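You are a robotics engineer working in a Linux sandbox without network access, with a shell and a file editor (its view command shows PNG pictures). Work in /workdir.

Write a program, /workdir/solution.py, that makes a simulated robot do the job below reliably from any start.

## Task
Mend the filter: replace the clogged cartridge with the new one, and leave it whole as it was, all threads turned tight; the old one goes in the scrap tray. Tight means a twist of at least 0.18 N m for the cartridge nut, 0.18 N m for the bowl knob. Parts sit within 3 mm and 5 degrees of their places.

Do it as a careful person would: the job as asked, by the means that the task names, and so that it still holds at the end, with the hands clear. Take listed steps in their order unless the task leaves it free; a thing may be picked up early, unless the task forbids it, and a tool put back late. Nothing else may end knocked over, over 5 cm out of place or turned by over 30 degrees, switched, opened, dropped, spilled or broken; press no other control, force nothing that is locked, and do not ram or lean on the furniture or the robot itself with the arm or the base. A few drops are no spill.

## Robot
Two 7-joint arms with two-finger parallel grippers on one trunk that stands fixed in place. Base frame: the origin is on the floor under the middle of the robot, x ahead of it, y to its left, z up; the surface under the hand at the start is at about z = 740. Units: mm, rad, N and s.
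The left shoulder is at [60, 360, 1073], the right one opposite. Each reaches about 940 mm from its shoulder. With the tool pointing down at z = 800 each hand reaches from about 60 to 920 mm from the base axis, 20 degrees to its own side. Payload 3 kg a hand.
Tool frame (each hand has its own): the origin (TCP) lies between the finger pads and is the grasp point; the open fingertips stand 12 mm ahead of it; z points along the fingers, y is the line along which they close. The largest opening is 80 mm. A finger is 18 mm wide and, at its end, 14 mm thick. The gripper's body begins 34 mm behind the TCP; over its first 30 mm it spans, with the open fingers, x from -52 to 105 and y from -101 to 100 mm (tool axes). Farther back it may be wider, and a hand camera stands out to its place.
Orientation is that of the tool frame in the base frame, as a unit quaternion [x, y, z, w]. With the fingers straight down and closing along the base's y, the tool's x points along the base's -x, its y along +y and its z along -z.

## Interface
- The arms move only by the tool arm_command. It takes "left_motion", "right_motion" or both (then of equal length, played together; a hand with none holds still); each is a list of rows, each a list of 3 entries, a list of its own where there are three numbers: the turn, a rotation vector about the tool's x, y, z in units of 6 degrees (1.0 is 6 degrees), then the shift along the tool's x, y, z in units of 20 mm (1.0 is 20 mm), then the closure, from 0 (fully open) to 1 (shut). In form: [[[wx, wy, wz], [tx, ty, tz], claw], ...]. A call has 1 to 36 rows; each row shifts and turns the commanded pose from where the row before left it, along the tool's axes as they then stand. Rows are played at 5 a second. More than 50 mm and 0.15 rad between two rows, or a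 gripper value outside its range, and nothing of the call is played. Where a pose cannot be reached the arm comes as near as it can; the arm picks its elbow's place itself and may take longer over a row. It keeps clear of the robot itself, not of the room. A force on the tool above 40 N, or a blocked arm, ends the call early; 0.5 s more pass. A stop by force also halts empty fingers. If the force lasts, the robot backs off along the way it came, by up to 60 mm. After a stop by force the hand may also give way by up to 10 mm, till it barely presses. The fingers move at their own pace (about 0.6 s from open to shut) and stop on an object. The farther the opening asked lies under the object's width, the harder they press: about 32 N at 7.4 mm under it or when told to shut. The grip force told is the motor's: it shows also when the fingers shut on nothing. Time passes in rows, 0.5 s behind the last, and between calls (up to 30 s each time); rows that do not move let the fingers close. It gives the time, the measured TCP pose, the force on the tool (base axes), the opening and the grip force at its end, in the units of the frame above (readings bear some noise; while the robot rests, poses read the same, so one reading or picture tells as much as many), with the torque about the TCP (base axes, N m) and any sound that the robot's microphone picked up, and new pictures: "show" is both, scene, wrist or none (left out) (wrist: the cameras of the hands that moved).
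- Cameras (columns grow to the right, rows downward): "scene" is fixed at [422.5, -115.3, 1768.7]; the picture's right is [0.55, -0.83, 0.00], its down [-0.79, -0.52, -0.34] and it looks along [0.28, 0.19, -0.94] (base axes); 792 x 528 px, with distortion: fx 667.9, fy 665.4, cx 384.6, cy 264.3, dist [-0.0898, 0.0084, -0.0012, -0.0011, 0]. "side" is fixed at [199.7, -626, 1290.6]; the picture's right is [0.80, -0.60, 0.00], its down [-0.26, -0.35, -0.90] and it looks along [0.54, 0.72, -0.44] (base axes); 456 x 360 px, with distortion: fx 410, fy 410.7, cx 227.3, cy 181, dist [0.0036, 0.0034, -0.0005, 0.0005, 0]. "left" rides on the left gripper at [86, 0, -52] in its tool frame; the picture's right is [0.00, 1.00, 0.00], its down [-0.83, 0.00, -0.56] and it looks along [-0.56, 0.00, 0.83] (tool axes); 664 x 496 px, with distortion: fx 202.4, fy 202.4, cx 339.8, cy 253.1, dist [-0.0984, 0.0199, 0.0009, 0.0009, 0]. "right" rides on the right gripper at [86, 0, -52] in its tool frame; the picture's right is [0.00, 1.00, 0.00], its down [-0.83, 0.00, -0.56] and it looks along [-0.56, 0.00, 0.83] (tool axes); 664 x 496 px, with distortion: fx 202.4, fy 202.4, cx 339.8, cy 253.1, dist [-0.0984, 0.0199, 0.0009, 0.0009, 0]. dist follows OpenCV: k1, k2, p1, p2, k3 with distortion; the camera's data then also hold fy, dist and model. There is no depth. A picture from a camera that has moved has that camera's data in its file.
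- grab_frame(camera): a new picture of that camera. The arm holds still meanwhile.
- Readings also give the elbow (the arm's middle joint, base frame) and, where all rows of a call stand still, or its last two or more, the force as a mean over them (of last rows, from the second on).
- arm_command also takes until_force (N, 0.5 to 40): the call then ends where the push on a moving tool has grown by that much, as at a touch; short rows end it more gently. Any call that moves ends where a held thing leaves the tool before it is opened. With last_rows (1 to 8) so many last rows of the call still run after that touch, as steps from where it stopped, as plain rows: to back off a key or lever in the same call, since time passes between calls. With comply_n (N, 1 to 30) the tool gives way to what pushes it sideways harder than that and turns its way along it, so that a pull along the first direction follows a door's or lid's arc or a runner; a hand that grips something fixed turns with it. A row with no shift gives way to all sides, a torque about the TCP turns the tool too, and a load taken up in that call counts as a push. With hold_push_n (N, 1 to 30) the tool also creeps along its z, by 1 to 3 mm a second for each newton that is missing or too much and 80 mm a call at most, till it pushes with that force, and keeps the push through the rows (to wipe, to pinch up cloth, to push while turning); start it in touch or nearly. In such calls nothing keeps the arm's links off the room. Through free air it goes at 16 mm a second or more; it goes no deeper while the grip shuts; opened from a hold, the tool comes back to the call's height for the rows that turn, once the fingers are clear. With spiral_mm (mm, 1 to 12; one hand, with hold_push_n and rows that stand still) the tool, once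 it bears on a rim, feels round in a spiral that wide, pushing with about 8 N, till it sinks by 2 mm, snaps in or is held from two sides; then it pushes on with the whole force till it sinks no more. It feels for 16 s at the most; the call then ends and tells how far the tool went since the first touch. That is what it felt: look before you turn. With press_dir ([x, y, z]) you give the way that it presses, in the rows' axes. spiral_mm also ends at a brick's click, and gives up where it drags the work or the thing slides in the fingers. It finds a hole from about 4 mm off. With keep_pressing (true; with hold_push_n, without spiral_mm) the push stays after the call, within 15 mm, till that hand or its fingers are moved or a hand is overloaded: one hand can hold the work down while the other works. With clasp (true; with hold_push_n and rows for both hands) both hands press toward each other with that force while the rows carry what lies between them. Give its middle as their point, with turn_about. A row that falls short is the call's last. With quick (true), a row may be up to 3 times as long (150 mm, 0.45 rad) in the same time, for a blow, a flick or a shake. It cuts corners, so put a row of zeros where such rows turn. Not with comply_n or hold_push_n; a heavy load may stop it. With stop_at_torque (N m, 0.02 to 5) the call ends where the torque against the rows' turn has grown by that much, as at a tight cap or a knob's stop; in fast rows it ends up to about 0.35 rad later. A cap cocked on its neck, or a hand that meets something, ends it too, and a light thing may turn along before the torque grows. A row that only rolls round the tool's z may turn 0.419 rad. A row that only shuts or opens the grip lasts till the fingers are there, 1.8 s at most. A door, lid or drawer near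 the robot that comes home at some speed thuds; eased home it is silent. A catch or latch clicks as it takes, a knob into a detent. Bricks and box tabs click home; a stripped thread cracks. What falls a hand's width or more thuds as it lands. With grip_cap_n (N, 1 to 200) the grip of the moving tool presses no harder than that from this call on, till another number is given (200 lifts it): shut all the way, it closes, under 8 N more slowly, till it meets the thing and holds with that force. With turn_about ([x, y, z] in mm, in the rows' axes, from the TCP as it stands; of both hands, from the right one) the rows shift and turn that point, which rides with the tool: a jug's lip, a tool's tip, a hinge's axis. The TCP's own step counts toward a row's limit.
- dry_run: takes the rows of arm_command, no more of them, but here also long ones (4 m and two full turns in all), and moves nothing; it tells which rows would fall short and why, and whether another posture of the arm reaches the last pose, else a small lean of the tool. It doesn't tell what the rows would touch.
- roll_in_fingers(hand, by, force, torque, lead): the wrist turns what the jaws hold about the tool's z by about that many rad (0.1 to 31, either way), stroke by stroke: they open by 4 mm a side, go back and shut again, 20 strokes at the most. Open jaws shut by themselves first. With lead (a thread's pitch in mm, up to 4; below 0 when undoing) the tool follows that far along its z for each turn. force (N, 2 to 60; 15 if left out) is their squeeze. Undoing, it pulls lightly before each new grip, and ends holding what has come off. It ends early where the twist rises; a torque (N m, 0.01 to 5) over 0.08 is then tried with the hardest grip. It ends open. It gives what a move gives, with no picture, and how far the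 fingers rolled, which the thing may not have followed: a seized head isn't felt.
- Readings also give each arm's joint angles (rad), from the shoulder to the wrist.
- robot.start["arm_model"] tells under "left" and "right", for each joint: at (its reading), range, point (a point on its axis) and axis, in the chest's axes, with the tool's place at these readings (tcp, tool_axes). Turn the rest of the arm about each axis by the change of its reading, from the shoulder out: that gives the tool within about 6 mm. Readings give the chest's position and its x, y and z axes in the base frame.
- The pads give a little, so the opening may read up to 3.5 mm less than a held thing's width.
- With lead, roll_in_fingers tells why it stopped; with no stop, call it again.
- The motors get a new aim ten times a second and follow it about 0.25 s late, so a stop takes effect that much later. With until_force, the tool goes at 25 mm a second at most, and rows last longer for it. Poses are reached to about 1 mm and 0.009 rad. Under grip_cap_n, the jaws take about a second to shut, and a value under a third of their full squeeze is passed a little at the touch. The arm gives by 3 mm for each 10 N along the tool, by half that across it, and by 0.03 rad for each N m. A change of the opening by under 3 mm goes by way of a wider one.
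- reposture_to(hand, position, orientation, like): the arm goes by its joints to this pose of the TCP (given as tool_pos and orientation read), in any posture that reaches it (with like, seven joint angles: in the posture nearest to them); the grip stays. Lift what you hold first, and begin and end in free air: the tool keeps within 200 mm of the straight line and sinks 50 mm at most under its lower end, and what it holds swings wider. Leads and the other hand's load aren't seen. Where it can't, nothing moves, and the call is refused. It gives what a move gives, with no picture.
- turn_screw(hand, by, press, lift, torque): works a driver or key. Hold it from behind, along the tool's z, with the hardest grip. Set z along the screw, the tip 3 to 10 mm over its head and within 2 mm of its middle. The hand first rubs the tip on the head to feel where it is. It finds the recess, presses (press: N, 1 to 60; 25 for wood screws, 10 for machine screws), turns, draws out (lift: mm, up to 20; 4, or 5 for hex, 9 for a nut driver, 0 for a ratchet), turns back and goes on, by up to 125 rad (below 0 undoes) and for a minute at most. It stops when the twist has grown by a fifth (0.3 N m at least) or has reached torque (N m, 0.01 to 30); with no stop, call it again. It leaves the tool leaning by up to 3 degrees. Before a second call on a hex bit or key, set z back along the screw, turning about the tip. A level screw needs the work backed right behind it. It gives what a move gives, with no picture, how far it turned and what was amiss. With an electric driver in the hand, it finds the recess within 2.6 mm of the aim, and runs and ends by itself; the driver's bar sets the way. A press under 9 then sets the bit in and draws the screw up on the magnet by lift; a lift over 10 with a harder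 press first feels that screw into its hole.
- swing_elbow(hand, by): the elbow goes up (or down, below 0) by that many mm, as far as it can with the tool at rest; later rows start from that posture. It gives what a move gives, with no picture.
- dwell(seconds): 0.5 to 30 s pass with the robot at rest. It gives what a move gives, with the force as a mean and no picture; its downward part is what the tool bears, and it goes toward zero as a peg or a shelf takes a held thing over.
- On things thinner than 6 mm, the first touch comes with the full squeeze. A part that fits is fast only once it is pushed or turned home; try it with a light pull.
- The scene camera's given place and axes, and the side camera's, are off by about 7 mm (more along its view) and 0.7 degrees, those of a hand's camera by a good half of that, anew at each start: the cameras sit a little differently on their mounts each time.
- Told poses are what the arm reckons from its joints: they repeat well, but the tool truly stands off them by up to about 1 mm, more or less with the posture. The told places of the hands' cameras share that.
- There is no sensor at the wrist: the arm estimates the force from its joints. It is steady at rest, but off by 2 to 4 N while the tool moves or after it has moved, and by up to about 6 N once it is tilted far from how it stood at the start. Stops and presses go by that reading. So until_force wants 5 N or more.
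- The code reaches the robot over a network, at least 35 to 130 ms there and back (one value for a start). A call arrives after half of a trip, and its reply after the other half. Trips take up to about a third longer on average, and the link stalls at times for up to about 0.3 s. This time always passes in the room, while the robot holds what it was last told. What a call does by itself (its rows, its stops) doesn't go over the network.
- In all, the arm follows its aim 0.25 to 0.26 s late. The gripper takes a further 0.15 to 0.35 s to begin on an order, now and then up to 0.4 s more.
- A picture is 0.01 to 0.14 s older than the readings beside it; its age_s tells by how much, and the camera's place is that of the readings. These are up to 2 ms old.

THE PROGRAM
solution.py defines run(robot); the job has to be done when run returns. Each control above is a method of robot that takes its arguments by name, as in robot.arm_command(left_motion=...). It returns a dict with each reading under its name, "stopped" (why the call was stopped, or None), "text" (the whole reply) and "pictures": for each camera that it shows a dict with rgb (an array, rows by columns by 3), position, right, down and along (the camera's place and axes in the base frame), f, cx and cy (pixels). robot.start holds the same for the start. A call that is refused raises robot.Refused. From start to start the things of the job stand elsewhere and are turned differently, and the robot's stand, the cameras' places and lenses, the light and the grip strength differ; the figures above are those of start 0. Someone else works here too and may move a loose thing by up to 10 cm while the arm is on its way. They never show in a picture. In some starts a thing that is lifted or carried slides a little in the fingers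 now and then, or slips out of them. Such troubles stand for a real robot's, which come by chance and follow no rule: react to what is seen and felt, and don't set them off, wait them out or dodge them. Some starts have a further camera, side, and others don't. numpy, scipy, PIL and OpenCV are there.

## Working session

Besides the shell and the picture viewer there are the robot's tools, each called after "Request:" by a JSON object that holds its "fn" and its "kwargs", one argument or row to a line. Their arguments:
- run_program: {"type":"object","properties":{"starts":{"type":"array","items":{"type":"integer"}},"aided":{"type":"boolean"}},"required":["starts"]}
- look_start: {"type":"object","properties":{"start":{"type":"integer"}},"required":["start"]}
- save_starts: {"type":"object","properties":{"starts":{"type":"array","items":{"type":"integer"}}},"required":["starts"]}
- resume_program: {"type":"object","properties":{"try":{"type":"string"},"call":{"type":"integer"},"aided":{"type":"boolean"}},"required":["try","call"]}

Start 0 reads:
clock: 0.0
left_tool_pos: [609.2, 278.1, 1080.4]
left_orientation: [0.0, 1.0, 0.0, 0.0]
left_wrist_force: [0.0, 0.0, 0.0]
left_moment: [0.0, 0.0, 0.0]
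left_opening: 79.9
left_grasp_force: 0.0
left_joint angles: [0.112, 0.016, 0.038, 2.025, 0.0, 1.101, 0.148]
left_elbow: [145.9, 347.1, 1387.9]
right_tool_pos: [656.7, -226.6, 1072.4]
right_orientation: [0.0, 1.0, 0.0, 0.0]
right_wrist_force: [0.0, 0.0, 0.0]
right_moment: [0.0, 0.0, 0.0]
right_opening: 79.9
right_grasp_force: 0.1
right_joint angles: [0.141, 0.19, 0.084, 1.82, -0.017, 1.133, 0.23]
right_elbow: [198.1, -333.0, 1367.9]
chest position: [-0.0, -0.2, 1073.0]
chest axes: [[1.0, 0.0004, 0.0], [-0.0004, 1.0, 0.0], [0.0, 0.0, 1.0]]
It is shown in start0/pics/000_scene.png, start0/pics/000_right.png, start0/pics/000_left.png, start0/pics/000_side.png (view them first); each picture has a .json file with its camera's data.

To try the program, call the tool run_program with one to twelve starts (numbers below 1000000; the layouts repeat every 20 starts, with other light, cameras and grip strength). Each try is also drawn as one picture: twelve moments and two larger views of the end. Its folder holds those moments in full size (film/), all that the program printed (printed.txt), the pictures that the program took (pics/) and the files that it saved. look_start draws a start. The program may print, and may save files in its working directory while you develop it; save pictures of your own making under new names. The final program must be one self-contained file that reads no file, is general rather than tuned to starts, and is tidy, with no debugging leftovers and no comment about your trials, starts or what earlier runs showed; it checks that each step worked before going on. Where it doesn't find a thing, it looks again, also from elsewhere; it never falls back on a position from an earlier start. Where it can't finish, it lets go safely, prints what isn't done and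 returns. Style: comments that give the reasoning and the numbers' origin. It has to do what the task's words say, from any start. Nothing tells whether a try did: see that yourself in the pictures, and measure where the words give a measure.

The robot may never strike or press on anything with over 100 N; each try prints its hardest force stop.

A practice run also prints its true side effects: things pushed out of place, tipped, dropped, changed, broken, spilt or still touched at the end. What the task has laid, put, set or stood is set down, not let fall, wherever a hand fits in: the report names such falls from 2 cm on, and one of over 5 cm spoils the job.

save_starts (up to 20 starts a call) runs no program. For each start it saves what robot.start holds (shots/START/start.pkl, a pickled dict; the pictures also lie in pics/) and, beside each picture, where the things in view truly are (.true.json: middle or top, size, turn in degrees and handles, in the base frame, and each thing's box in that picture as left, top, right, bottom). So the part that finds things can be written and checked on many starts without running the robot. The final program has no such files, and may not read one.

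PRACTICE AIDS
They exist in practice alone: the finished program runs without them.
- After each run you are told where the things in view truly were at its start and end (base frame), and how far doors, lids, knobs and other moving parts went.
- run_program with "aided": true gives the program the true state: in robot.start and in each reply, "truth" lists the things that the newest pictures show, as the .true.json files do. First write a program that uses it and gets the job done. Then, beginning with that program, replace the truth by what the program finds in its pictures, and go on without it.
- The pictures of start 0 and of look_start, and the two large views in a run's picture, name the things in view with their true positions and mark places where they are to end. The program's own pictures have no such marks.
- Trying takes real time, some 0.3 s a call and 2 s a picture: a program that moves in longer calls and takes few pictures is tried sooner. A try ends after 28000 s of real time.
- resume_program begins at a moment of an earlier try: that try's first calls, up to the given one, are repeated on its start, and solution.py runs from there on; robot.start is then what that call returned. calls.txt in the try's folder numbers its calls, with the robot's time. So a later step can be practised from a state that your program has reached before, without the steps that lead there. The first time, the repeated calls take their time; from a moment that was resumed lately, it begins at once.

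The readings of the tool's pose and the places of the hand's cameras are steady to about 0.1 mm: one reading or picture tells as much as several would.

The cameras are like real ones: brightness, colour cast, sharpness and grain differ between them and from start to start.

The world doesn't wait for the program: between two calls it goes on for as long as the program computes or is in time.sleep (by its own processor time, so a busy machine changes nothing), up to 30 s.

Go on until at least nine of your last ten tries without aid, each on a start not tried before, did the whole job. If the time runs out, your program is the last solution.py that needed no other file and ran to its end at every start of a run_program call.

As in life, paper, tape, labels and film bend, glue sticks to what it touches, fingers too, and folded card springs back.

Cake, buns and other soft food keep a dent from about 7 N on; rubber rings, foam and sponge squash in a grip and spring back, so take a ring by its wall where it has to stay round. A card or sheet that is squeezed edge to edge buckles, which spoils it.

```bash
cd /workdir; ls -laR . | head -50; cat start0/pics/*.json
```

```text
.:
total 16
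drwxr-xr-x  4 agent agent 4096 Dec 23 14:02 .
drwxr-xr-x 22 root  root  4096 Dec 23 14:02 ..
drwxr-xr-x  2 agent agent 4096 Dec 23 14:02 pics
drwxr-xr-x  3 agent agent 4096 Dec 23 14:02 start0

./pics:
total 8
drwxr-xr-x 2 agent agent 4096 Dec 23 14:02 .
drwxr-xr-x 4 agent agent 4096 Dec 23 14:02 ..

./start0:
total 12
drwxr-xr-x 3 agent agent 4096 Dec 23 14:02 .
drwxr-xr-x 4 agent agent 4096 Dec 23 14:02 ..
drwxr-xr-x 2 agent agent 4096 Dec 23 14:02 pics

./start0/pics:
total 1412
drwxr-xr-x 2 agent agent   4096 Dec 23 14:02 .
drwxr-xr-x 3 agent agent   4096 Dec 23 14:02 ..
-rw-r--r-- 1 agent agent    272 Jan  1  1970 000_left.json
-rw-r--r-- 1 agent agent 358087 Jan  1  1970 000_left.png
-rw-r--r-- 1 agent agent    273 Jan  1  1970 000_right.json
-rw-r--r-- 1 agent agent 335421 Jan  1  1970 000_right.png
-rw-r--r-- 1 agent agent    277 Jan  1  1970 000_scene.json
-rw-r--r-- 1 agent agent 504677 Jan  1  1970 000_scene.png
-rw-r--r-- 1 agent agent    273 Jan  1  1970 000_side.json
-rw-r--r-- 1 agent agent 216983 Jan  1  1970 000_side.png
{"position": [522.7, 278.8, 1132.6], "right": [-0.0004, 1.0, 0.0008], "down": [0.8265, -0.0002, 0.5629], "along": [0.5629, 0.0008, -0.8265], "f": 202.4, "cx": 339.8, "cy": 253.1, "fy": 202.4, "dist": [-0.0984, 0.0199, 0.0009, 0.0009, 0], "model": "radial", "age_s": 0.035}{"position": [570.0, -227.0, 1124.5], "right": [-0.0002, 1.0, 0.0007], "down": [0.8267, -0.0001, 0.5627], "along": [0.5627, 0.0006, -0.8267], "f": 202.4, "cx": 339.8, "cy": 253.1, "fy": 202.4, "dist": [-0.0984, 0.0199, 0.0009, 0.0009, 0], "model": "radial", "age_s": 0.045}{"position": [422.5, -115.3, 1768.7], "right": [0.5514, -0.8343, 0.0], "down": [-0.7858, -0.5193, -0.3361], "along": [0.2804, 0.1853, -0.9418], "f": 667.9, "cx": 384.6, "cy": 264.3, "fy": 665.4, "dist":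 [-0.0898, 0.0084, -0.0012, -0.0011, 0], "model": "radial", "age_s": 0.044}{"position": [199.7, -626.0, 1290.6], "right": [0.8017, -0.5977, 0.0], "down": [-0.2644, -0.3547, -0.8968], "along": [0.536, 0.719, -0.4424], "f": 410.0, "cx": 227.3, "cy": 181.0, "fy": 410.7, "dist": [0.0036, 0.0034, -0.0005, 0.0005, 0], "model": "radial", "age_s": 0.097}
```

View /workdir/start0/pics/000_scene.png

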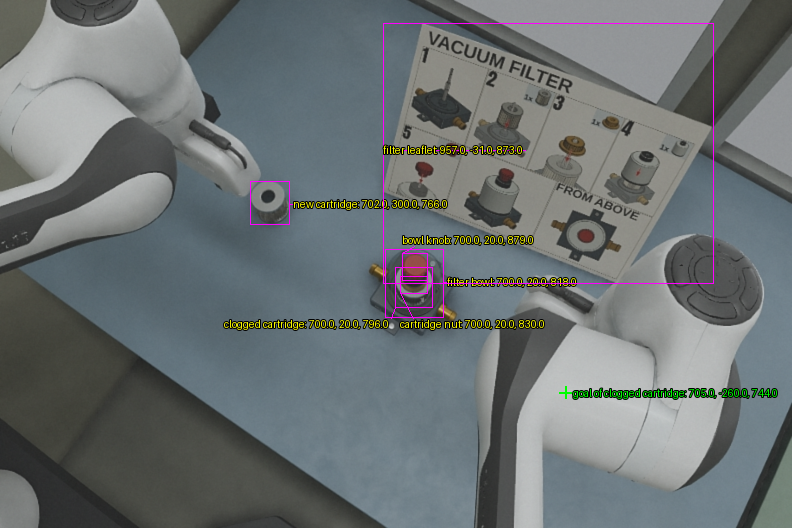

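View /workdir/start0/pics/000_right.png

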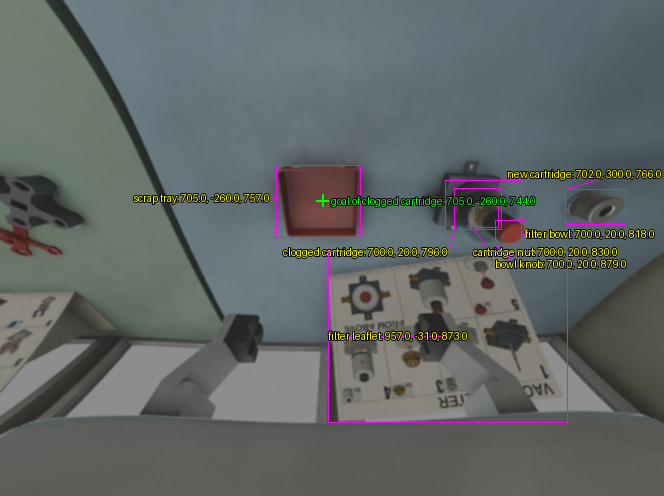

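View /workdir/start0/pics/000_left.png

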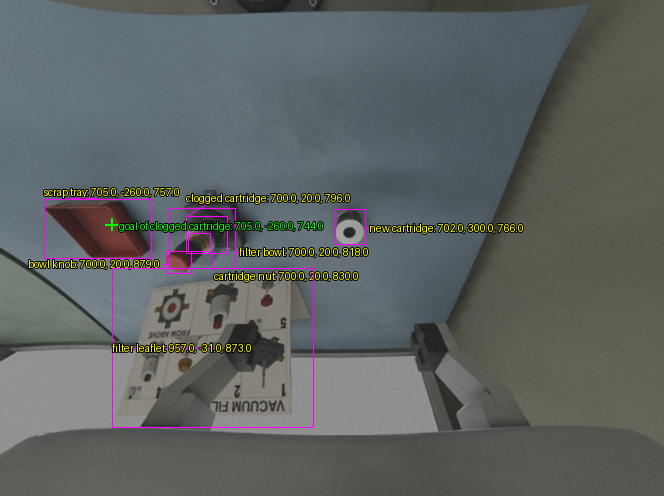

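View /workdir/start0/pics/000_side.png

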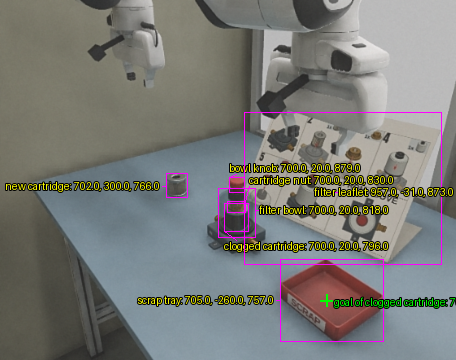

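Request:
{"fn": "save_starts", "kwargs": {
  "starts": [0,1,2,3,4,5,6,7,8,9,10,11,12,13,14,15,16,17,18,19]
}}

```text
shots/0: start.pkl, pics/000_scene.true.json, pics/000_right.true.json, pics/000_left.true.json, pics/000_side.true.json
shots/1: start.pkl, pics/000_scene.true.json, pics/000_right.true.json, pics/000_left.true.json, pics/000_side.true.json
shots/2: start.pkl, pics/000_scene.true.json, pics/000_right.true.json, pics/000_left.true.json, pics/000_side.true.json
shots/3: start.pkl, pics/000_scene.true.json, pics/000_right.true.json, pics/000_left.true.json, pics/000_side.true.json
shots/4: start.pkl, pics/000_scene.true.json, pics/000_right.true.json, pics/000_left.true.json, pics/000_side.true.json
shots/5: start.pkl, pics/000_scene.true.json, pics/000_right.true.json, pics/000_left.true.json, pics/000_side.true.json
shots/6: start.pkl, pics/000_scene.true.json, pics/000_right.true.json, pics/000_left.true.json, pics/000_side.true.json
shots/7: start.pkl, pics/000_scene.true.json, pics/000_right.true.json, pics/000_left.true.json, pics/000_side.true.json
shots/8: start.pkl, pics/000_scene.true.json, pics/000_right.true.json, pics/000_left.true.json, pics/000_side.true.json
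shots/9: start.pkl, pics/000_scene.true.json, pics/000_right.true.json, pics/000_left.true.json, pics/000_side.true.json
shots/10: start.pkl, pics/000_scene.true.json, pics/000_right.true.json, pics/000_left.true.json, pics/000_side.true.json
shots/11: start.pkl, pics/000_scene.true.json, pics/000_right.true.json, pics/000_left.true.json, pics/000_side.true.json
shots/12: start.pkl, pics/000_scene.true.json, pics/000_right.true.json, pics/000_left.true.json, pics/000_side.true.json
shots/13: start.pkl, pics/000_scene.true.json, pics/000_right.true.json, pics/000_left.true.json, pics/000_side.true.json
shots/14: start.pkl, pics/000_scene.true.json, pics/000_right.true.json, pics/000_left.true.json, pics/000_side.true.json
shots/15: start.pkl, pics/000_scene.true.json, pics/000_right.true.json, pics/000_left.true.json, pics/000_side.true.json
shots/16: start.pkl, pics/000_scene.true.json, pics/000_right.true.json, pics/000_left.true.json, pics/000_side.true.json
shots/17: start.pkl, pics/000_scene.true.json, pics/000_right.true.json, pics/000_left.true.json, pics/000_side.true.json
shots/18: start.pkl, pics/000_scene.true.json, pics/000_right.true.json, pics/000_left.true.json, pics/000_side.true.json
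shots/19: start.pkl, pics/000_scene.true.json, pics/000_right.true.json, pics/000_left.true.json, pics/000_side.true.json
```

```bash
cd /workdir; ls shots/* | head -40; ls shots/0/pics; cat shots/0/pics/*scene.true.json; nproc; free -g; python3 -c "import cv2,scipy,numpy,sys;print(cv2.__version__,scipy.__version__,numpy.__version__,sys.version)"
```

```text
shots/0:
pics
start.pkl

shots/1:
pics
start.pkl

shots/10:
pics
start.pkl

shots/11:
pics
start.pkl

shots/12:
pics
start.pkl

shots/13:
pics
start.pkl

shots/14:
pics
start.pkl

shots/15:
pics
start.pkl

shots/16:
pics
start.pkl

shots/17:
pics
start.pkl

000_left.json
000_left.png
000_left.true.json
000_right.json
000_right.png
000_right.true.json
000_scene.json
000_scene.png
000_scene.true.json
000_side.json
000_side.png
000_side.true.json
{"time_s": 0.0, "things": [{"name": "new cartridge", "centre": [702.0, 300.0, 766.0], "size": [55.0, 55.0, 52.0], "yaw": 88.0, "tilt": 0, "foot_top_z": [740.0, 792.0], "box": [250, 181, 289, 224]}, {"name": "filter bowl", "centre": [700.0, 20.0, 818.0], "size": [85.0, 85.0, 96.0], "yaw": -90.0, "tilt": 0, "foot_top_z": [770.0, 866.0], "box": [385, 249, 443, 317]}, {"name": "cartridge nut", "centre": [700.0, 20.0, 830.0], "size": [40.0, 40.0, 16.0], "yaw": -90.0, "tilt": 0, "foot_top_z": [822.0, 838.0], "box": [400, 276, 427, 293]}, {"name": "bowl knob", "centre": [700.0, 20.0, 879.0], "size": [34.0, 34.0, 26.0], "yaw": -90.0, "tilt": 0, "foot_top_z": [866.0, 892.0], "box": [402, 253, 427, 280]}, {"name": "clogged cartridge", "centre": [700.0, 20.0, 796.0], "size": [55.0, 55.0, 52.0], "yaw": -90.0, "tilt": 0, "foot_top_z": [770.0, 822.0], "box": [395, 267, 432, 307]}, {"name": "scrap tray", "top": [705.0, -260.0, 744.0], "size": [130.0, 120.0], "yaw": -90.0}, {"name": "scrap tray",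 "centre": [705.0, -260.0, 757.0], "size": [140.0, 130.0, 35.0], "yaw": -90.0, "tilt": 0, "foot_top_z": [740.0, 775.0]}, {"name": "filter leaflet", "centre": [957.0, -31.0, 873.0], "size": [420.0, 193.0, 265.0], "yaw": -80.0, "tilt": 0, "foot_top_z": [740.0, 1005.0], "box": [383, 23, 713, 283]}]}2
               total        used        free      shared  buff/cache   available
Mem:               3           0           3           0           0           3
Swap:              0           0           0
4.12.0 1.16.1 2.3.5 3.13.15 (main, Aug  5 2026, 12:25:43) [GCC 15.3.0]
```

```bash
cd /workdir; cat > t0.py <<'E'
import json,pickle,glob
for s in range(20):
    st=pickle.load(open(f'shots/{s}/start.pkl','rb'))
    th={}
    for f in glob.glob(f'shots/{s}/pics/*.true.json'):
        for t in json.load(open(f))['things']:
            th[t['name']+('T' if 'top' in t else '')]=t
    print('==',s,list(st['pictures']),st['left_tool_pos'],st['right_tool_pos'],st.get('chest position'),st['pictures']['scene']['position'])
    for k,t in sorted(th.items()):
        print('   ',k,t.get('centre',t.get('top')),t['size'],t['yaw'],t.get('tilt'),t.get('foot_top_z'))
st=pickle.load(open(f'shots/0/start.pkl','rb'))
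for k,v in st.items():
    if k!='pictures': print(k,v)
print({k:v for k,v in st['pictures']['left'].items() if k!='rgb'})
E
python3 t0.py
```

```text
== 0 ['scene', 'right', 'left', 'side'] [609.2, 278.1, 1080.4] [656.7, -226.6, 1072.4] [-0.0, -0.2, 1073.0] [ 422.5 -115.3 1768.7]
    bowl knob [700.0, 20.0, 879.0] [34.0, 34.0, 26.0] -90.0 0 [866.0, 892.0]
    cartridge nut [700.0, 20.0, 830.0] [40.0, 40.0, 16.0] -90.0 0 [822.0, 838.0]
    clogged cartridge [700.0, 20.0, 796.0] [55.0, 55.0, 52.0] -90.0 0 [770.0, 822.0]
    filter bowl [700.0, 20.0, 818.0] [85.0, 85.0, 96.0] -90.0 0 [770.0, 866.0]
    filter leaflet [957.0, -31.0, 873.0] [420.0, 193.0, 265.0] -80.0 0 [740.0, 1005.0]
    new cartridge [702.0, 300.0, 766.0] [55.0, 55.0, 52.0] 88.0 0 [740.0, 792.0]
    scrap tray [705.0, -260.0, 757.0] [140.0, 130.0, 35.0] -90.0 0 [740.0, 775.0]
    scrap trayT [705.0, -260.0, 744.0] [130.0, 120.0] -90.0 None None
== 1 ['scene', 'right', 'left', 'side'] [639.9, 205.8, 1156.2] [517.8, -315.6, 1072.8] [0.0, 0.1, 1072.9] [ 356.    61.7 1745.7]
    bowl knob [650.0, -80.0, 879.0] [34.0, 34.0, 26.0] -90.0 0 [866.0, 892.0]
    cartridge nut [650.0, -80.0, 830.0] [40.0, 40.0, 16.0] -90.0 0 [822.0, 838.0]
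    clogged cartridge [650.0, -80.0, 796.0] [55.0, 55.0, 52.0] -90.0 0 [770.0, 822.0]
    filter bowl [650.0, -80.0, 818.0] [85.0, 85.0, 96.0] -90.0 0 [770.0, 866.0]
    new cartridge [595.0, 28.0, 766.0] [55.0, 55.0, 52.0] -88.0 0 [740.0, 792.0]
    scrap tray [655.0, -360.0, 757.0] [140.0, 130.0, 35.0] -90.0 0 [740.0, 775.0]
    scrap trayT [655.0, -360.0, 744.0] [130.0, 120.0] -90.0 None None
== 2 ['scene', 'right', 'left', 'side'] [604.9, 200.7, 1079.4] [532.8, -307.2, 1132.1] [-0.0, -0.0, 1073.1] [ 307.7 -354.5 2081.6]
    bowl knob [650.0, -80.0, 879.0] [34.0, 34.0, 26.0] -90.0 0 [866.0, 892.0]
    cartridge nut [650.0, -80.0, 830.0] [40.0, 40.0, 16.0] -90.0 0 [822.0, 838.0]
    clogged cartridge [650.0, -80.0, 796.0] [55.0, 55.0, 52.0] -90.0 0 [770.0, 822.0]
    filter bowl [650.0, -80.0, 818.0] [85.0, 85.0, 96.0] -90.0 0 [770.0, 866.0]
    new cartridge [699.0, 123.0, 766.0] [55.0, 55.0, 52.0] -84.0 0 [740.0, 792.0]
    scrap tray [655.0, -360.0, 757.0] [140.0, 130.0, 35.0] -90.0 0 [740.0, 775.0]
    scrap trayT [655.0, -360.0, 744.0] [130.0, 120.0] -90.0 None None
== 3 ['scene', 'right', 'left', 'side'] [636.2, 139.5, 1074.4] [504.8, -265.9, 1074.0] [0.1, 0.1, 1073.1] [ 454.2 -258.7 1743.4]
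    bowl knob [650.0, -80.0, 879.0] [34.0, 34.0, 26.0] -90.0 0 [866.0, 892.0]
    cartridge nut [650.0, -80.0, 830.0] [40.0, 40.0, 16.0] -90.0 0 [822.0, 838.0]
    clogged cartridge [650.0, -80.0, 796.0] [55.0, 55.0, 52.0] -90.0 0 [770.0, 822.0]
    filter bowl [650.0, -80.0, 818.0] [85.0, 85.0, 96.0] -90.0 0 [770.0, 866.0]
    new cartridge [677.0, 25.0, 766.0] [55.0, 55.0, 52.0] 155.0 0 [740.0, 792.0]
    scrap tray [655.0, -360.0, 757.0] [140.0, 130.0, 35.0] -90.0 0 [740.0, 775.0]
    scrap trayT [655.0, -360.0, 744.0] [130.0, 120.0] -90.0 None None
== 4 ['scene', 'right', 'left', 'side'] [645.5, 213.3, 1127.8] [569.9, -231.5, 1092.0] [0.1, 0.1, 1073.1] [ 305.7   57.  1748.3]
    bowl knob [600.0, -30.0, 879.0] [34.0, 34.0, 26.0] -90.0 0 [866.0, 892.0]
    cartridge nut [600.0, -30.0, 830.0] [40.0, 40.0, 16.0] -90.0 0 [822.0, 838.0]
    clogged cartridge [600.0, -30.0, 796.0] [55.0, 55.0, 52.0] -90.0 0 [770.0, 822.0]
    filter bowl [600.0, -30.0, 818.0] [85.0, 85.0, 96.0] -90.0 0 [770.0, 866.0]
    filter leaflet [877.0, -72.0, 873.0] [420.0, 193.0, 265.0] -88.0 0 [740.0, 1005.0]
    new cartridge [587.0, 195.0, 766.0] [55.0, 55.0, 52.0] -139.0 0 [740.0, 792.0]
    scrap tray [605.0, -310.0, 757.0] [140.0, 130.0, 35.0] -90.0 0 [740.0, 775.0]
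    scrap trayT [605.0, -310.0, 744.0] [130.0, 120.0] -90.0 None None
== 5 ['scene', 'right', 'left', 'side'] [620.1, 102.9, 1083.7] [531.2, -373.7, 1149.6] [-0.1, -0.1, 1073.0] [ 280.5 -173.4 2088.7]
    bowl knob [700.0, -80.0, 879.0] [34.0, 34.0, 26.0] -90.0 0 [866.0, 892.0]
    cartridge nut [700.0, -80.0, 830.0] [40.0, 40.0, 16.0] -90.0 0 [822.0, 838.0]
    clogged cartridge [700.0, -80.0, 796.0] [55.0, 55.0, 52.0] -90.0 0 [770.0, 822.0]
    filter bowl [700.0, -80.0, 818.0] [85.0, 85.0, 96.0] -90.0 0 [770.0, 866.0]
    new cartridge [649.0, 105.0, 766.0] [55.0, 55.0, 52.0] -140.0 0 [740.0, 792.0]
    scrap tray [705.0, -360.0, 757.0] [140.0, 130.0, 35.0] -90.0 0 [740.0, 775.0]
    scrap trayT [705.0, -360.0, 744.0] [130.0, 120.0] -90.0 None None
== 6 ['scene', 'right', 'left', 'side'] [617.9, 202.2, 1106.8] [590.6, -284.2, 1082.8] [0.1, -0.0, 1073.0] [ 570.6   22.6 1787.4]
    bowl knob [750.0, 20.0, 879.0] [34.0, 34.0, 26.0] -90.0 0 [866.0, 892.0]
    cartridge nut [750.0, 20.0, 830.0] [40.0, 40.0, 16.0] -90.0 0 [822.0, 838.0]
    clogged cartridge [750.0, 20.0, 796.0] [55.0, 55.0, 52.0] -90.0 0 [770.0, 822.0]
    filter bowl [750.0, 20.0, 818.0] [85.0, 85.0, 96.0] -90.0 0 [770.0, 866.0]
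    new cartridge [820.0, 229.0, 766.0] [55.0, 55.0, 52.0] -99.0 0 [740.0, 792.0]
    scrap tray [755.0, -260.0, 757.0] [140.0, 130.0, 35.0] -90.0 0 [740.0, 775.0]
    scrap trayT [755.0, -260.0, 744.0] [130.0, 120.0] -90.0 None None
== 7 ['scene', 'right', 'left', 'side'] [629.3, 189.3, 1144.8] [522.4, -252.1, 1159.0] [0.0, -0.1, 1072.9] [ 407.5   31.6 1736.5]
    bowl knob [700.0, -80.0, 879.0] [34.0, 34.0, 26.0] -90.0 0 [866.0, 892.0]
    cartridge nut [700.0, -80.0, 830.0] [40.0, 40.0, 16.0] -90.0 0 [822.0, 838.0]
    clogged cartridge [700.0, -80.0, 796.0] [55.0, 55.0, 52.0] -90.0 0 [770.0, 822.0]
    filter bowl [700.0, -80.0, 818.0] [85.0, 85.0, 96.0] -90.0 0 [770.0, 866.0]
    new cartridge [763.0, 67.0, 766.0] [55.0, 55.0, 52.0] -159.0 0 [740.0, 792.0]
    scrap trayT [705.0, -360.0, 744.0] [130.0, 120.0] -90.0 None None
== 8 ['scene', 'right', 'left', 'side'] [568.2, 133.6, 1161.4] [550.7, -379.6, 1139.1] [-0.1, -0.0, 1072.9] [ 451.6 -174.9 1734.6]
    bowl knob [750.0, -80.0, 879.0] [34.0, 34.0, 26.0] -90.0 0 [866.0, 892.0]
    cartridge nut [750.0, -80.0, 830.0] [40.0, 40.0, 16.0] -90.0 0 [822.0, 838.0]
    clogged cartridge [750.0, -80.0, 796.0] [55.0, 55.0, 52.0] -90.0 0 [770.0, 822.0]
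    filter bowl [750.0, -80.0, 818.0] [85.0, 85.0, 96.0] -90.0 0 [770.0, 866.0]
    new cartridge [698.0, 46.0, 766.0] [55.0, 55.0, 52.0] -52.0 0 [740.0, 792.0]
    scrap tray [755.0, -360.0, 757.0] [140.0, 130.0, 35.0] -90.0 0 [740.0, 775.0]
    scrap trayT [755.0, -360.0, 744.0] [130.0, 120.0] -90.0 None None
== 9 ['scene', 'right', 'left', 'side'] [626.9, 281.8, 1098.0] [558.6, -204.2, 1097.6] [-0.1, 0.1, 1073.1] [ 205.7  144.3 1735.8]
    bowl knob [550.0, 70.0, 879.0] [34.0, 34.0, 26.0] -90.0 0 [866.0, 892.0]
    cartridge nut [550.0, 70.0, 830.0] [40.0, 40.0, 16.0] -90.0 0 [822.0, 838.0]
    clogged cartridge [550.0, 70.0, 796.0] [55.0, 55.0, 52.0] -90.0 0 [770.0, 822.0]
    filter bowl [550.0, 70.0, 818.0] [85.0, 85.0, 96.0] -90.0 0 [770.0, 866.0]
    filter leaflet [804.0, -9.0, 873.0] [420.0, 193.0, 265.0] -97.0 0 [740.0, 1005.0]
    new cartridge [515.0, 290.0, 766.0] [55.0, 55.0, 52.0] -89.0 0 [740.0, 792.0]
    scrap tray [555.0, -210.0, 757.0] [140.0, 130.0, 35.0] -90.0 0 [740.0, 775.0]
    scrap trayT [555.0, -210.0, 744.0] [130.0, 120.0] -90.0 None None
== 10 ['scene', 'right', 'left', 'side'] [480.0, 220.8, 1130.7] [489.7, -171.4, 1087.9] [0.3, -0.0, 1073.0] [ 761.   -97.9 1819.5]
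    bowl knob [650.0, 20.0, 879.0] [34.0, 34.0, 26.0] -90.0 0 [866.0, 892.0]
    cartridge nut [650.0, 20.0, 830.0] [40.0, 40.0, 16.0] -90.0 0 [822.0, 838.0]
    clogged cartridge [650.0, 20.0, 796.0] [55.0, 55.0, 52.0] -90.0 0 [770.0, 822.0]
    filter bowl [650.0, 20.0, 818.0] [85.0, 85.0, 96.0] -90.0 0 [770.0, 866.0]
    new cartridge [595.0, 359.0, 766.0] [55.0, 55.0, 52.0] 100.0 0 [740.0, 792.0]
    scrap tray [655.0, -260.0, 757.0] [140.0, 130.0, 35.0] -90.0 0 [740.0, 775.0]
    scrap trayT [655.0, -260.0, 744.0] [130.0, 120.0] -90.0 None None
== 11 ['scene', 'right', 'left', 'side'] [579.9, 210.2, 1147.0] [511.8, -193.2, 1128.8] [0.2, -0.1, 1073.0] [ 254.8  127.2 1722.8]
    bowl knob [600.0, 20.0, 879.0] [34.0, 34.0, 26.0] -90.0 0 [866.0, 892.0]
    cartridge nut [600.0, 20.0, 830.0] [40.0, 40.0, 16.0] -90.0 0 [822.0, 838.0]
    clogged cartridge [600.0, 20.0, 796.0] [55.0, 55.0, 52.0] -90.0 0 [770.0, 822.0]
    filter bowl [600.0, 20.0, 818.0] [85.0, 85.0, 96.0] -90.0 0 [770.0, 866.0]
    new cartridge [498.0, 187.0, 766.0] [55.0, 55.0, 52.0] -42.0 0 [740.0, 792.0]
    scrap tray [605.0, -260.0, 757.0] [140.0, 130.0, 35.0] -90.0 0 [740.0, 775.0]
    scrap trayT [605.0, -260.0, 744.0] [130.0, 120.0] -90.0 None None
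== 12 ['scene', 'right', 'left', 'side'] [537.4, 167.5, 1159.4] [603.4, -340.6, 1139.6] [0.1, -0.0, 1073.0] [ 616.3 -188.5 1785.8]
    bowl knob [550.0, -30.0, 879.0] [34.0, 34.0, 26.0] -90.0 0 [866.0, 892.0]
    cartridge nut [550.0, -30.0, 830.0] [40.0, 40.0, 16.0] -90.0 0 [822.0, 838.0]
    clogged cartridge [550.0, -30.0, 796.0] [55.0, 55.0, 52.0] -90.0 0 [770.0, 822.0]
    filter bowl [550.0, -30.0, 818.0] [85.0, 85.0, 96.0] -90.0 0 [770.0, 866.0]
    new cartridge [649.0, 87.0, 766.0] [55.0, 55.0, 52.0] 129.0 0 [740.0, 792.0]
    scrap tray [555.0, -310.0, 757.0] [140.0, 130.0, 35.0] -90.0 0 [740.0, 775.0]
    scrap trayT [555.0, -310.0, 744.0] [130.0, 120.0] -90.0 None None
== 13 ['scene', 'right', 'left', 'side'] [406.3, 57.8, 1067.6] [464.8, -352.4, 1105.8] [0.1, -0.2, 1073.1] [ 101.5 -143.  2111.8]
    bowl knob [550.0, -80.0, 879.0] [34.0, 34.0, 26.0] -90.0 0 [866.0, 892.0]
    cartridge nut [550.0, -80.0, 830.0] [40.0, 40.0, 16.0] -90.0 0 [822.0, 838.0]
    clogged cartridge [550.0, -80.0, 796.0] [55.0, 55.0, 52.0] -90.0 0 [770.0, 822.0]
    filter bowl [550.0, -80.0, 818.0] [85.0, 85.0, 96.0] -90.0 0 [770.0, 866.0]
    new cartridge [462.0, -31.0, 766.0] [55.0, 55.0, 52.0] 83.0 0 [740.0, 792.0]
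    scrap tray [555.0, -360.0, 757.0] [140.0, 130.0, 35.0] -90.0 0 [740.0, 775.0]
    scrap trayT [555.0, -360.0, 744.0] [130.0, 120.0] -90.0 None None
== 14 ['scene', 'right', 'left', 'side'] [620.3, 97.6, 1136.9] [567.7, -365.5, 1105.8] [-0.1, 0.0, 1073.1] [ 560.4 -178.2 1755.2]
    bowl knob [650.0, -80.0, 879.0] [34.0, 34.0, 26.0] -90.0 0 [866.0, 892.0]
    cartridge nut [650.0, -80.0, 830.0] [40.0, 40.0, 16.0] -90.0 0 [822.0, 838.0]
    clogged cartridge [650.0, -80.0, 796.0] [55.0, 55.0, 52.0] -90.0 0 [770.0, 822.0]
    filter bowl [650.0, -80.0, 818.0] [85.0, 85.0, 96.0] -90.0 0 [770.0, 866.0]
    new cartridge [688.0, 51.0, 766.0] [55.0, 55.0, 52.0] -127.0 0 [740.0, 792.0]
    scrap tray [655.0, -360.0, 757.0] [140.0, 130.0, 35.0] -90.0 0 [740.0, 775.0]
    scrap trayT [655.0, -360.0, 744.0] [130.0, 120.0] -90.0 None None
== 15 ['scene', 'right', 'left', 'side'] [568.3, 251.6, 1078.3] [489.1, -175.6, 1147.1] [0.2, 0.0, 1072.9] [ 183.9  237.5 2154.7]
    bowl knob [550.0, 20.0, 879.0] [34.0, 34.0, 26.0] -90.0 0 [866.0, 892.0]
    cartridge nut [550.0, 20.0, 830.0] [40.0, 40.0, 16.0] -90.0 0 [822.0, 838.0]
    clogged cartridge [550.0, 20.0, 796.0] [55.0, 55.0, 52.0] -90.0 0 [770.0, 822.0]
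    filter bowl [550.0, 20.0, 818.0] [85.0, 85.0, 96.0] -90.0 0 [770.0, 866.0]
    filter leaflet [891.0, 132.0, 873.0] [420.0, 193.0, 265.0] -95.0 0 [740.0, 1005.0]
    new cartridge [455.0, 135.0, 766.0] [55.0, 55.0, 52.0] -71.0 0 [740.0, 792.0]
    scrap tray [555.0, -260.0, 757.0] [140.0, 130.0, 35.0] -90.0 0 [740.0, 775.0]
    scrap trayT [555.0, -260.0, 744.0] [130.0, 120.0] -90.0 None None
== 16 ['scene', 'right', 'left', 'side'] [506.4, 110.8, 1133.9] [552.8, -262.7, 1171.2] [0.1, 0.1, 1073.0] [ 657.7 -194.  1805.3]
    bowl knob [750.0, -80.0, 879.0] [34.0, 34.0, 26.0] -90.0 0 [866.0, 892.0]
    cartridge nut [750.0, -80.0, 830.0] [40.0, 40.0, 16.0] -90.0 0 [822.0, 838.0]
    clogged cartridge [750.0, -80.0, 796.0] [55.0, 55.0, 52.0] -90.0 0 [770.0, 822.0]
    filter bowl [750.0, -80.0, 818.0] [85.0, 85.0, 96.0] -90.0 0 [770.0, 866.0]
    new cartridge [694.0, 176.0, 766.0] [55.0, 55.0, 52.0] -62.0 0 [740.0, 792.0]
    scrap trayT [755.0, -360.0, 744.0] [130.0, 120.0] -90.0 None None
== 17 ['scene', 'right', 'left', 'side'] [482.2, 227.9, 1162.3] [580.7, -231.8, 1131.6] [-0.0, 0.1, 1073.1] [ 403.2   94.3 1746.2]
    bowl knob [700.0, 20.0, 879.0] [34.0, 34.0, 26.0] -90.0 0 [866.0, 892.0]
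    cartridge nut [700.0, 20.0, 830.0] [40.0, 40.0, 16.0] -90.0 0 [822.0, 838.0]
    clogged cartridge [700.0, 20.0, 796.0] [55.0, 55.0, 52.0] -90.0 0 [770.0, 822.0]
    filter bowl [700.0, 20.0, 818.0] [85.0, 85.0, 96.0] -90.0 0 [770.0, 866.0]
    new cartridge [738.0, 132.0, 766.0] [55.0, 55.0, 52.0] 106.0 0 [740.0, 792.0]
    scrap tray [705.0, -260.0, 757.0] [140.0, 130.0, 35.0] -90.0 0 [740.0, 775.0]
    scrap trayT [705.0, -260.0, 744.0] [130.0, 120.0] -90.0 None None
== 18 ['scene', 'right', 'left', 'side'] [623.9, 218.7, 1071.2] [604.3, -286.8, 1149.2] [0.2, -0.1, 1073.0] [ 477.2   63.6 1864.8]
    bowl knob [700.0, 70.0, 879.0] [34.0, 34.0, 26.0] -90.0 0 [866.0, 892.0]
    cartridge nut [700.0, 70.0, 830.0] [40.0, 40.0, 16.0] -90.0 0 [822.0, 838.0]
    clogged cartridge [700.0, 70.0, 796.0] [55.0, 55.0, 52.0] -90.0 0 [770.0, 822.0]
    filter bowl [700.0, 70.0, 818.0] [85.0, 85.0, 96.0] -90.0 0 [770.0, 866.0]
    new cartridge [551.0, 126.0, 766.0] [55.0, 55.0, 52.0] 43.0 0 [740.0, 792.0]
    scrap tray [705.0, -210.0, 757.0] [140.0, 130.0, 35.0] -90.0 0 [740.0, 775.0]
    scrap trayT [705.0, -210.0, 744.0] [130.0, 120.0] -90.0 None None
== 19 ['scene', 'right', 'left', 'side'] [495.0, 227.2, 1101.8] [517.8, -268.2, 1070.3] [-0.0, 0.1, 1072.8] [ 455.7   11.3 1779.7]
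    bowl knob [700.0, 20.0, 879.0] [34.0, 34.0, 26.0] -90.0 0 [866.0, 892.0]
    cartridge nut [700.0, 20.0, 830.0] [40.0, 40.0, 16.0] -90.0 0 [822.0, 838.0]
    clogged cartridge [700.0, 20.0, 796.0] [55.0, 55.0, 52.0] -90.0 0 [770.0, 822.0]
    filter bowl [700.0, 20.0, 818.0] [85.0, 85.0, 96.0] -90.0 0 [770.0, 866.0]
    new cartridge [756.0, 216.0, 766.0] [55.0, 55.0, 52.0] -157.0 0 [740.0, 792.0]
    scrap tray [705.0, -260.0, 757.0] [140.0, 130.0, 35.0] -90.0 0 [740.0, 775.0]
    scrap trayT [705.0, -260.0, 744.0] [130.0, 120.0] -90.0 None None
stopped None
text clock: 0.0
left_tool_pos: [609.2, 278.1, 1080.4]
left_orientation: [0.0, 1.0, 0.0, 0.0]
left_wrist_force: [0.0, 0.0, 0.0]
left_moment: [0.0, 0.0, 0.0]
left_opening: 79.9
left_grasp_force: 0.0
left_joint angles: [0.112, 0.016, 0.038, 2.025, 0.0, 1.101, 0.148]
left_elbow: [145.9, 347.1, 1387.9]
right_tool_pos: [656.7, -226.6, 1072.4]
right_orientation: [0.0, 1.0, 0.0, 0.0]
right_wrist_force: [0.0, 0.0, 0.0]
right_moment: [0.0, 0.0, 0.0]
right_opening: 79.9
right_grasp_force: 0.1
right_joint angles: [0.141, 0.19, 0.084, 1.82, -0.017, 1.133, 0.23]
right_elbow: [198.1, -333.0, 1367.9]
chest position: [-0.0, -0.2, 1073.0]
chest axes: [[1.0, 0.0004, 0.0], [-0.0004, 1.0, 0.0], [0.0, 0.0, 1.0]]
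clock 0.0
left_tool_pos [609.2, 278.1, 1080.4]
left_orientation [0.0, 1.0, 0.0, 0.0]
left_wrist_force [0.0, 0.0, 0.0]
left_moment [0.0, 0.0, 0.0]
left_opening 79.9
left_grasp_force 0.0
left_joint angles [0.112, 0.016, 0.038, 2.025, 0.0, 1.101, 0.148]
left_elbow [145.9, 347.1, 1387.9]
right_tool_pos [656.7, -226.6, 1072.4]
right_orientation [0.0, 1.0, 0.0, 0.0]
right_wrist_force [0.0, 0.0, 0.0]
right_moment [0.0, 0.0, 0.0]
right_opening 79.9
right_grasp_force 0.1
right_joint angles [0.141, 0.19, 0.084, 1.82, -0.017, 1.133, 0.23]
right_elbow [198.1, -333.0, 1367.9]
chest position [-0.0, -0.2, 1073.0]
chest axes [[1.0, 0.0004, 0.0], [-0.0004, 1.0, 0.0], [0.0, 0.0, 1.0]]
arm_model {'left': {'at': [0.111, 0.01553, 0.03752, 2.02476, -0.0007, 1.10095, 0.14888], 'range': [[-2.86234, 2.86234], [-1.72788, 1.72788], [-2.86234, 2.86234], [0.10472, 3.03687], [-2.86234, 2.86234], [-0.57596, 3.12414], [-3.64774, 2.07694]], 'point': [[60.0, 360.0, 0.0], [60.0, 360.0, 0.0], [64.9, 359.5, 316.0], [146.5, 347.2, 314.7], [522.0, 290.9, 214.5], [522.0, 290.9, 214.5], [609.1, 277.9, 107.5]], 'axis': [[0.0, 0.0, -1.0], [0.1108, 0.9938, 0.0], [-0.0155, 0.0017, -0.9999], [0.1481, 0.989, -0.0006], [-0.8819, 0.1323, 0.4525], [0.1484, 0.9889, 0.0], [-0.0003, 0.0, 1.0]], 'slides': [False, False, False, False, False, False, False], 'tcp': [609.1, 277.9, 7.5], 'tool_axes': [[-1.0, 0.0, -0.0003], [0.0, 1.0, 0.0], [0.0003, 0.0, -1.0]]}, 'right': {'at': [0.14207, 0.18989, 0.08308, 1.82003, -0.01745, 1.1322, 0.23091], 'range': [[-2.86234, 2.86234], [-1.72788, 1.72788], [-2.86234, 2.86234], [0.10472, 3.03687], [-2.86234, 2.86234], [-0.57596, 3.12414], [-3.64774, 2.07694]], 'point': [[60.0, -360.0, 0.0], [60.0, -360.0, 0.0], [119.0, -351.6, 310.3], [198.0, -333.3, 294.8], [570.9, -247.1, 206.5], [570.9, -247.1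, 206.5], [656.6, -227.0, 99.5]], 'axis': [[0.0, 0.0, 1.0], [-0.1416, 0.9899, 0.0], [0.1868, 0.0267, 0.982], [-0.2218, 0.975, 0.0157], [0.8814, 0.2073, -0.4244], [-0.229, 0.9734, -0.0001], [0.0003, 0.0, -1.0]], 'slides': [False, False, False, False, False, False, False], 'tcp': [656.6, -227.0, -0.5], 'tool_axes': [[-1.0, 0.0, -0.0003], [0.0, 1.0, 0.0], [0.0003, 0.0, -1.0]]}}
{'position': array([ 522.7,  278.8, 1132.6]), 'right': array([-4.e-04,  1.e+00,  8.e-04]), 'down': array([ 8.265e-01, -2.000e-04,  5.629e-01]), 'along': array([ 5.629e-01,  8.000e-04, -8.265e-01]), 'f': 202.4, 'cx': 339.8, 'cy': 253.1, 'fy': 202.4, 'dist': array([-0.0984,  0.0199,  0.0009,  0.0009,  0.    ]), 'model': 'radial', 'age_s': 0.035}
```

```bash
cd /workdir; mkdir -p v; cat > t1.py <<'E'
import cv2,numpy as np
for cam in ['scene','left','right','side']:
  for part in range(2):
    ims=[cv2.resize(cv2.imread(f'shots/{s}/pics/000_{cam}.png'),(500,360),interpolation=cv2.INTER_AREA) for s in range(part*12,min(20,part*12+12))]
    for i,im in enumerate(ims): cv2.putText(im,str(i+part*12),(5,25),0,0.8,(0,255,255),2)
    rows=[np.hstack(ims[i:i+4]) for i in range(0,len(ims),4)]
    cv2.imwrite(f'v/{cam}{part}.png',np.vstack(rows))
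im=cv2.imread('shots/0/pics/000_scene.png')
cv2.imwrite('v/a.png',cv2.resize(im[10:350,340:730],None,fx=3.5,fy=3.5,interpolation=cv2.INTER_CUBIC))
for s in range(20): print(s,[cv2.imread(f'shots/{s}/pics/000_{cam}.png').shape for cam in ['scene','left','right','side']])
E
python3 t1.py
```

```text
0 [(528, 792, 3), (496, 664, 3), (496, 664, 3), (360, 456, 3)]
1 [(528, 792, 3), (496, 664, 3), (496, 664, 3), (360, 456, 3)]
2 [(528, 792, 3), (496, 664, 3), (496, 664, 3), (360, 456, 3)]
3 [(528, 792, 3), (496, 664, 3), (496, 664, 3), (360, 456, 3)]
4 [(528, 792, 3), (496, 664, 3), (496, 664, 3), (360, 456, 3)]
5 [(528, 792, 3), (496, 664, 3), (496, 664, 3), (360, 456, 3)]
6 [(528, 792, 3), (496, 664, 3), (496, 664, 3), (360, 456, 3)]
7 [(528, 792, 3), (496, 664, 3), (496, 664, 3), (360, 456, 3)]
8 [(528, 792, 3), (496, 664, 3), (496, 664, 3), (360, 456, 3)]
9 [(528, 792, 3), (496, 664, 3), (496, 664, 3), (360, 456, 3)]
10 [(528, 792, 3), (496, 664, 3), (496, 664, 3), (360, 456, 3)]
11 [(528, 792, 3), (496, 664, 3), (496, 664, 3), (360, 456, 3)]
12 [(528, 792, 3), (496, 664, 3), (496, 664, 3), (360, 456, 3)]
13 [(528, 792, 3), (496, 664, 3), (496, 664, 3), (360, 456, 3)]
14 [(528, 792, 3), (496, 664, 3), (496, 664, 3), (360, 456, 3)]
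15 [(528, 792, 3), (496, 664, 3), (496, 664, 3), (360, 456, 3)]
16 [(528, 792, 3), (496, 664, 3), (496, 664, 3), (360, 456, 3)]
17 [(528, 792, 3), (496, 664, 3), (496, 664, 3), (360, 456, 3)]
18 [(528, 792, 3), (496, 664, 3), (496, 664, 3), (360, 456, 3)]
19 [(528, 792, 3), (496, 664, 3), (496, 664, 3), (360, 456, 3)]
```

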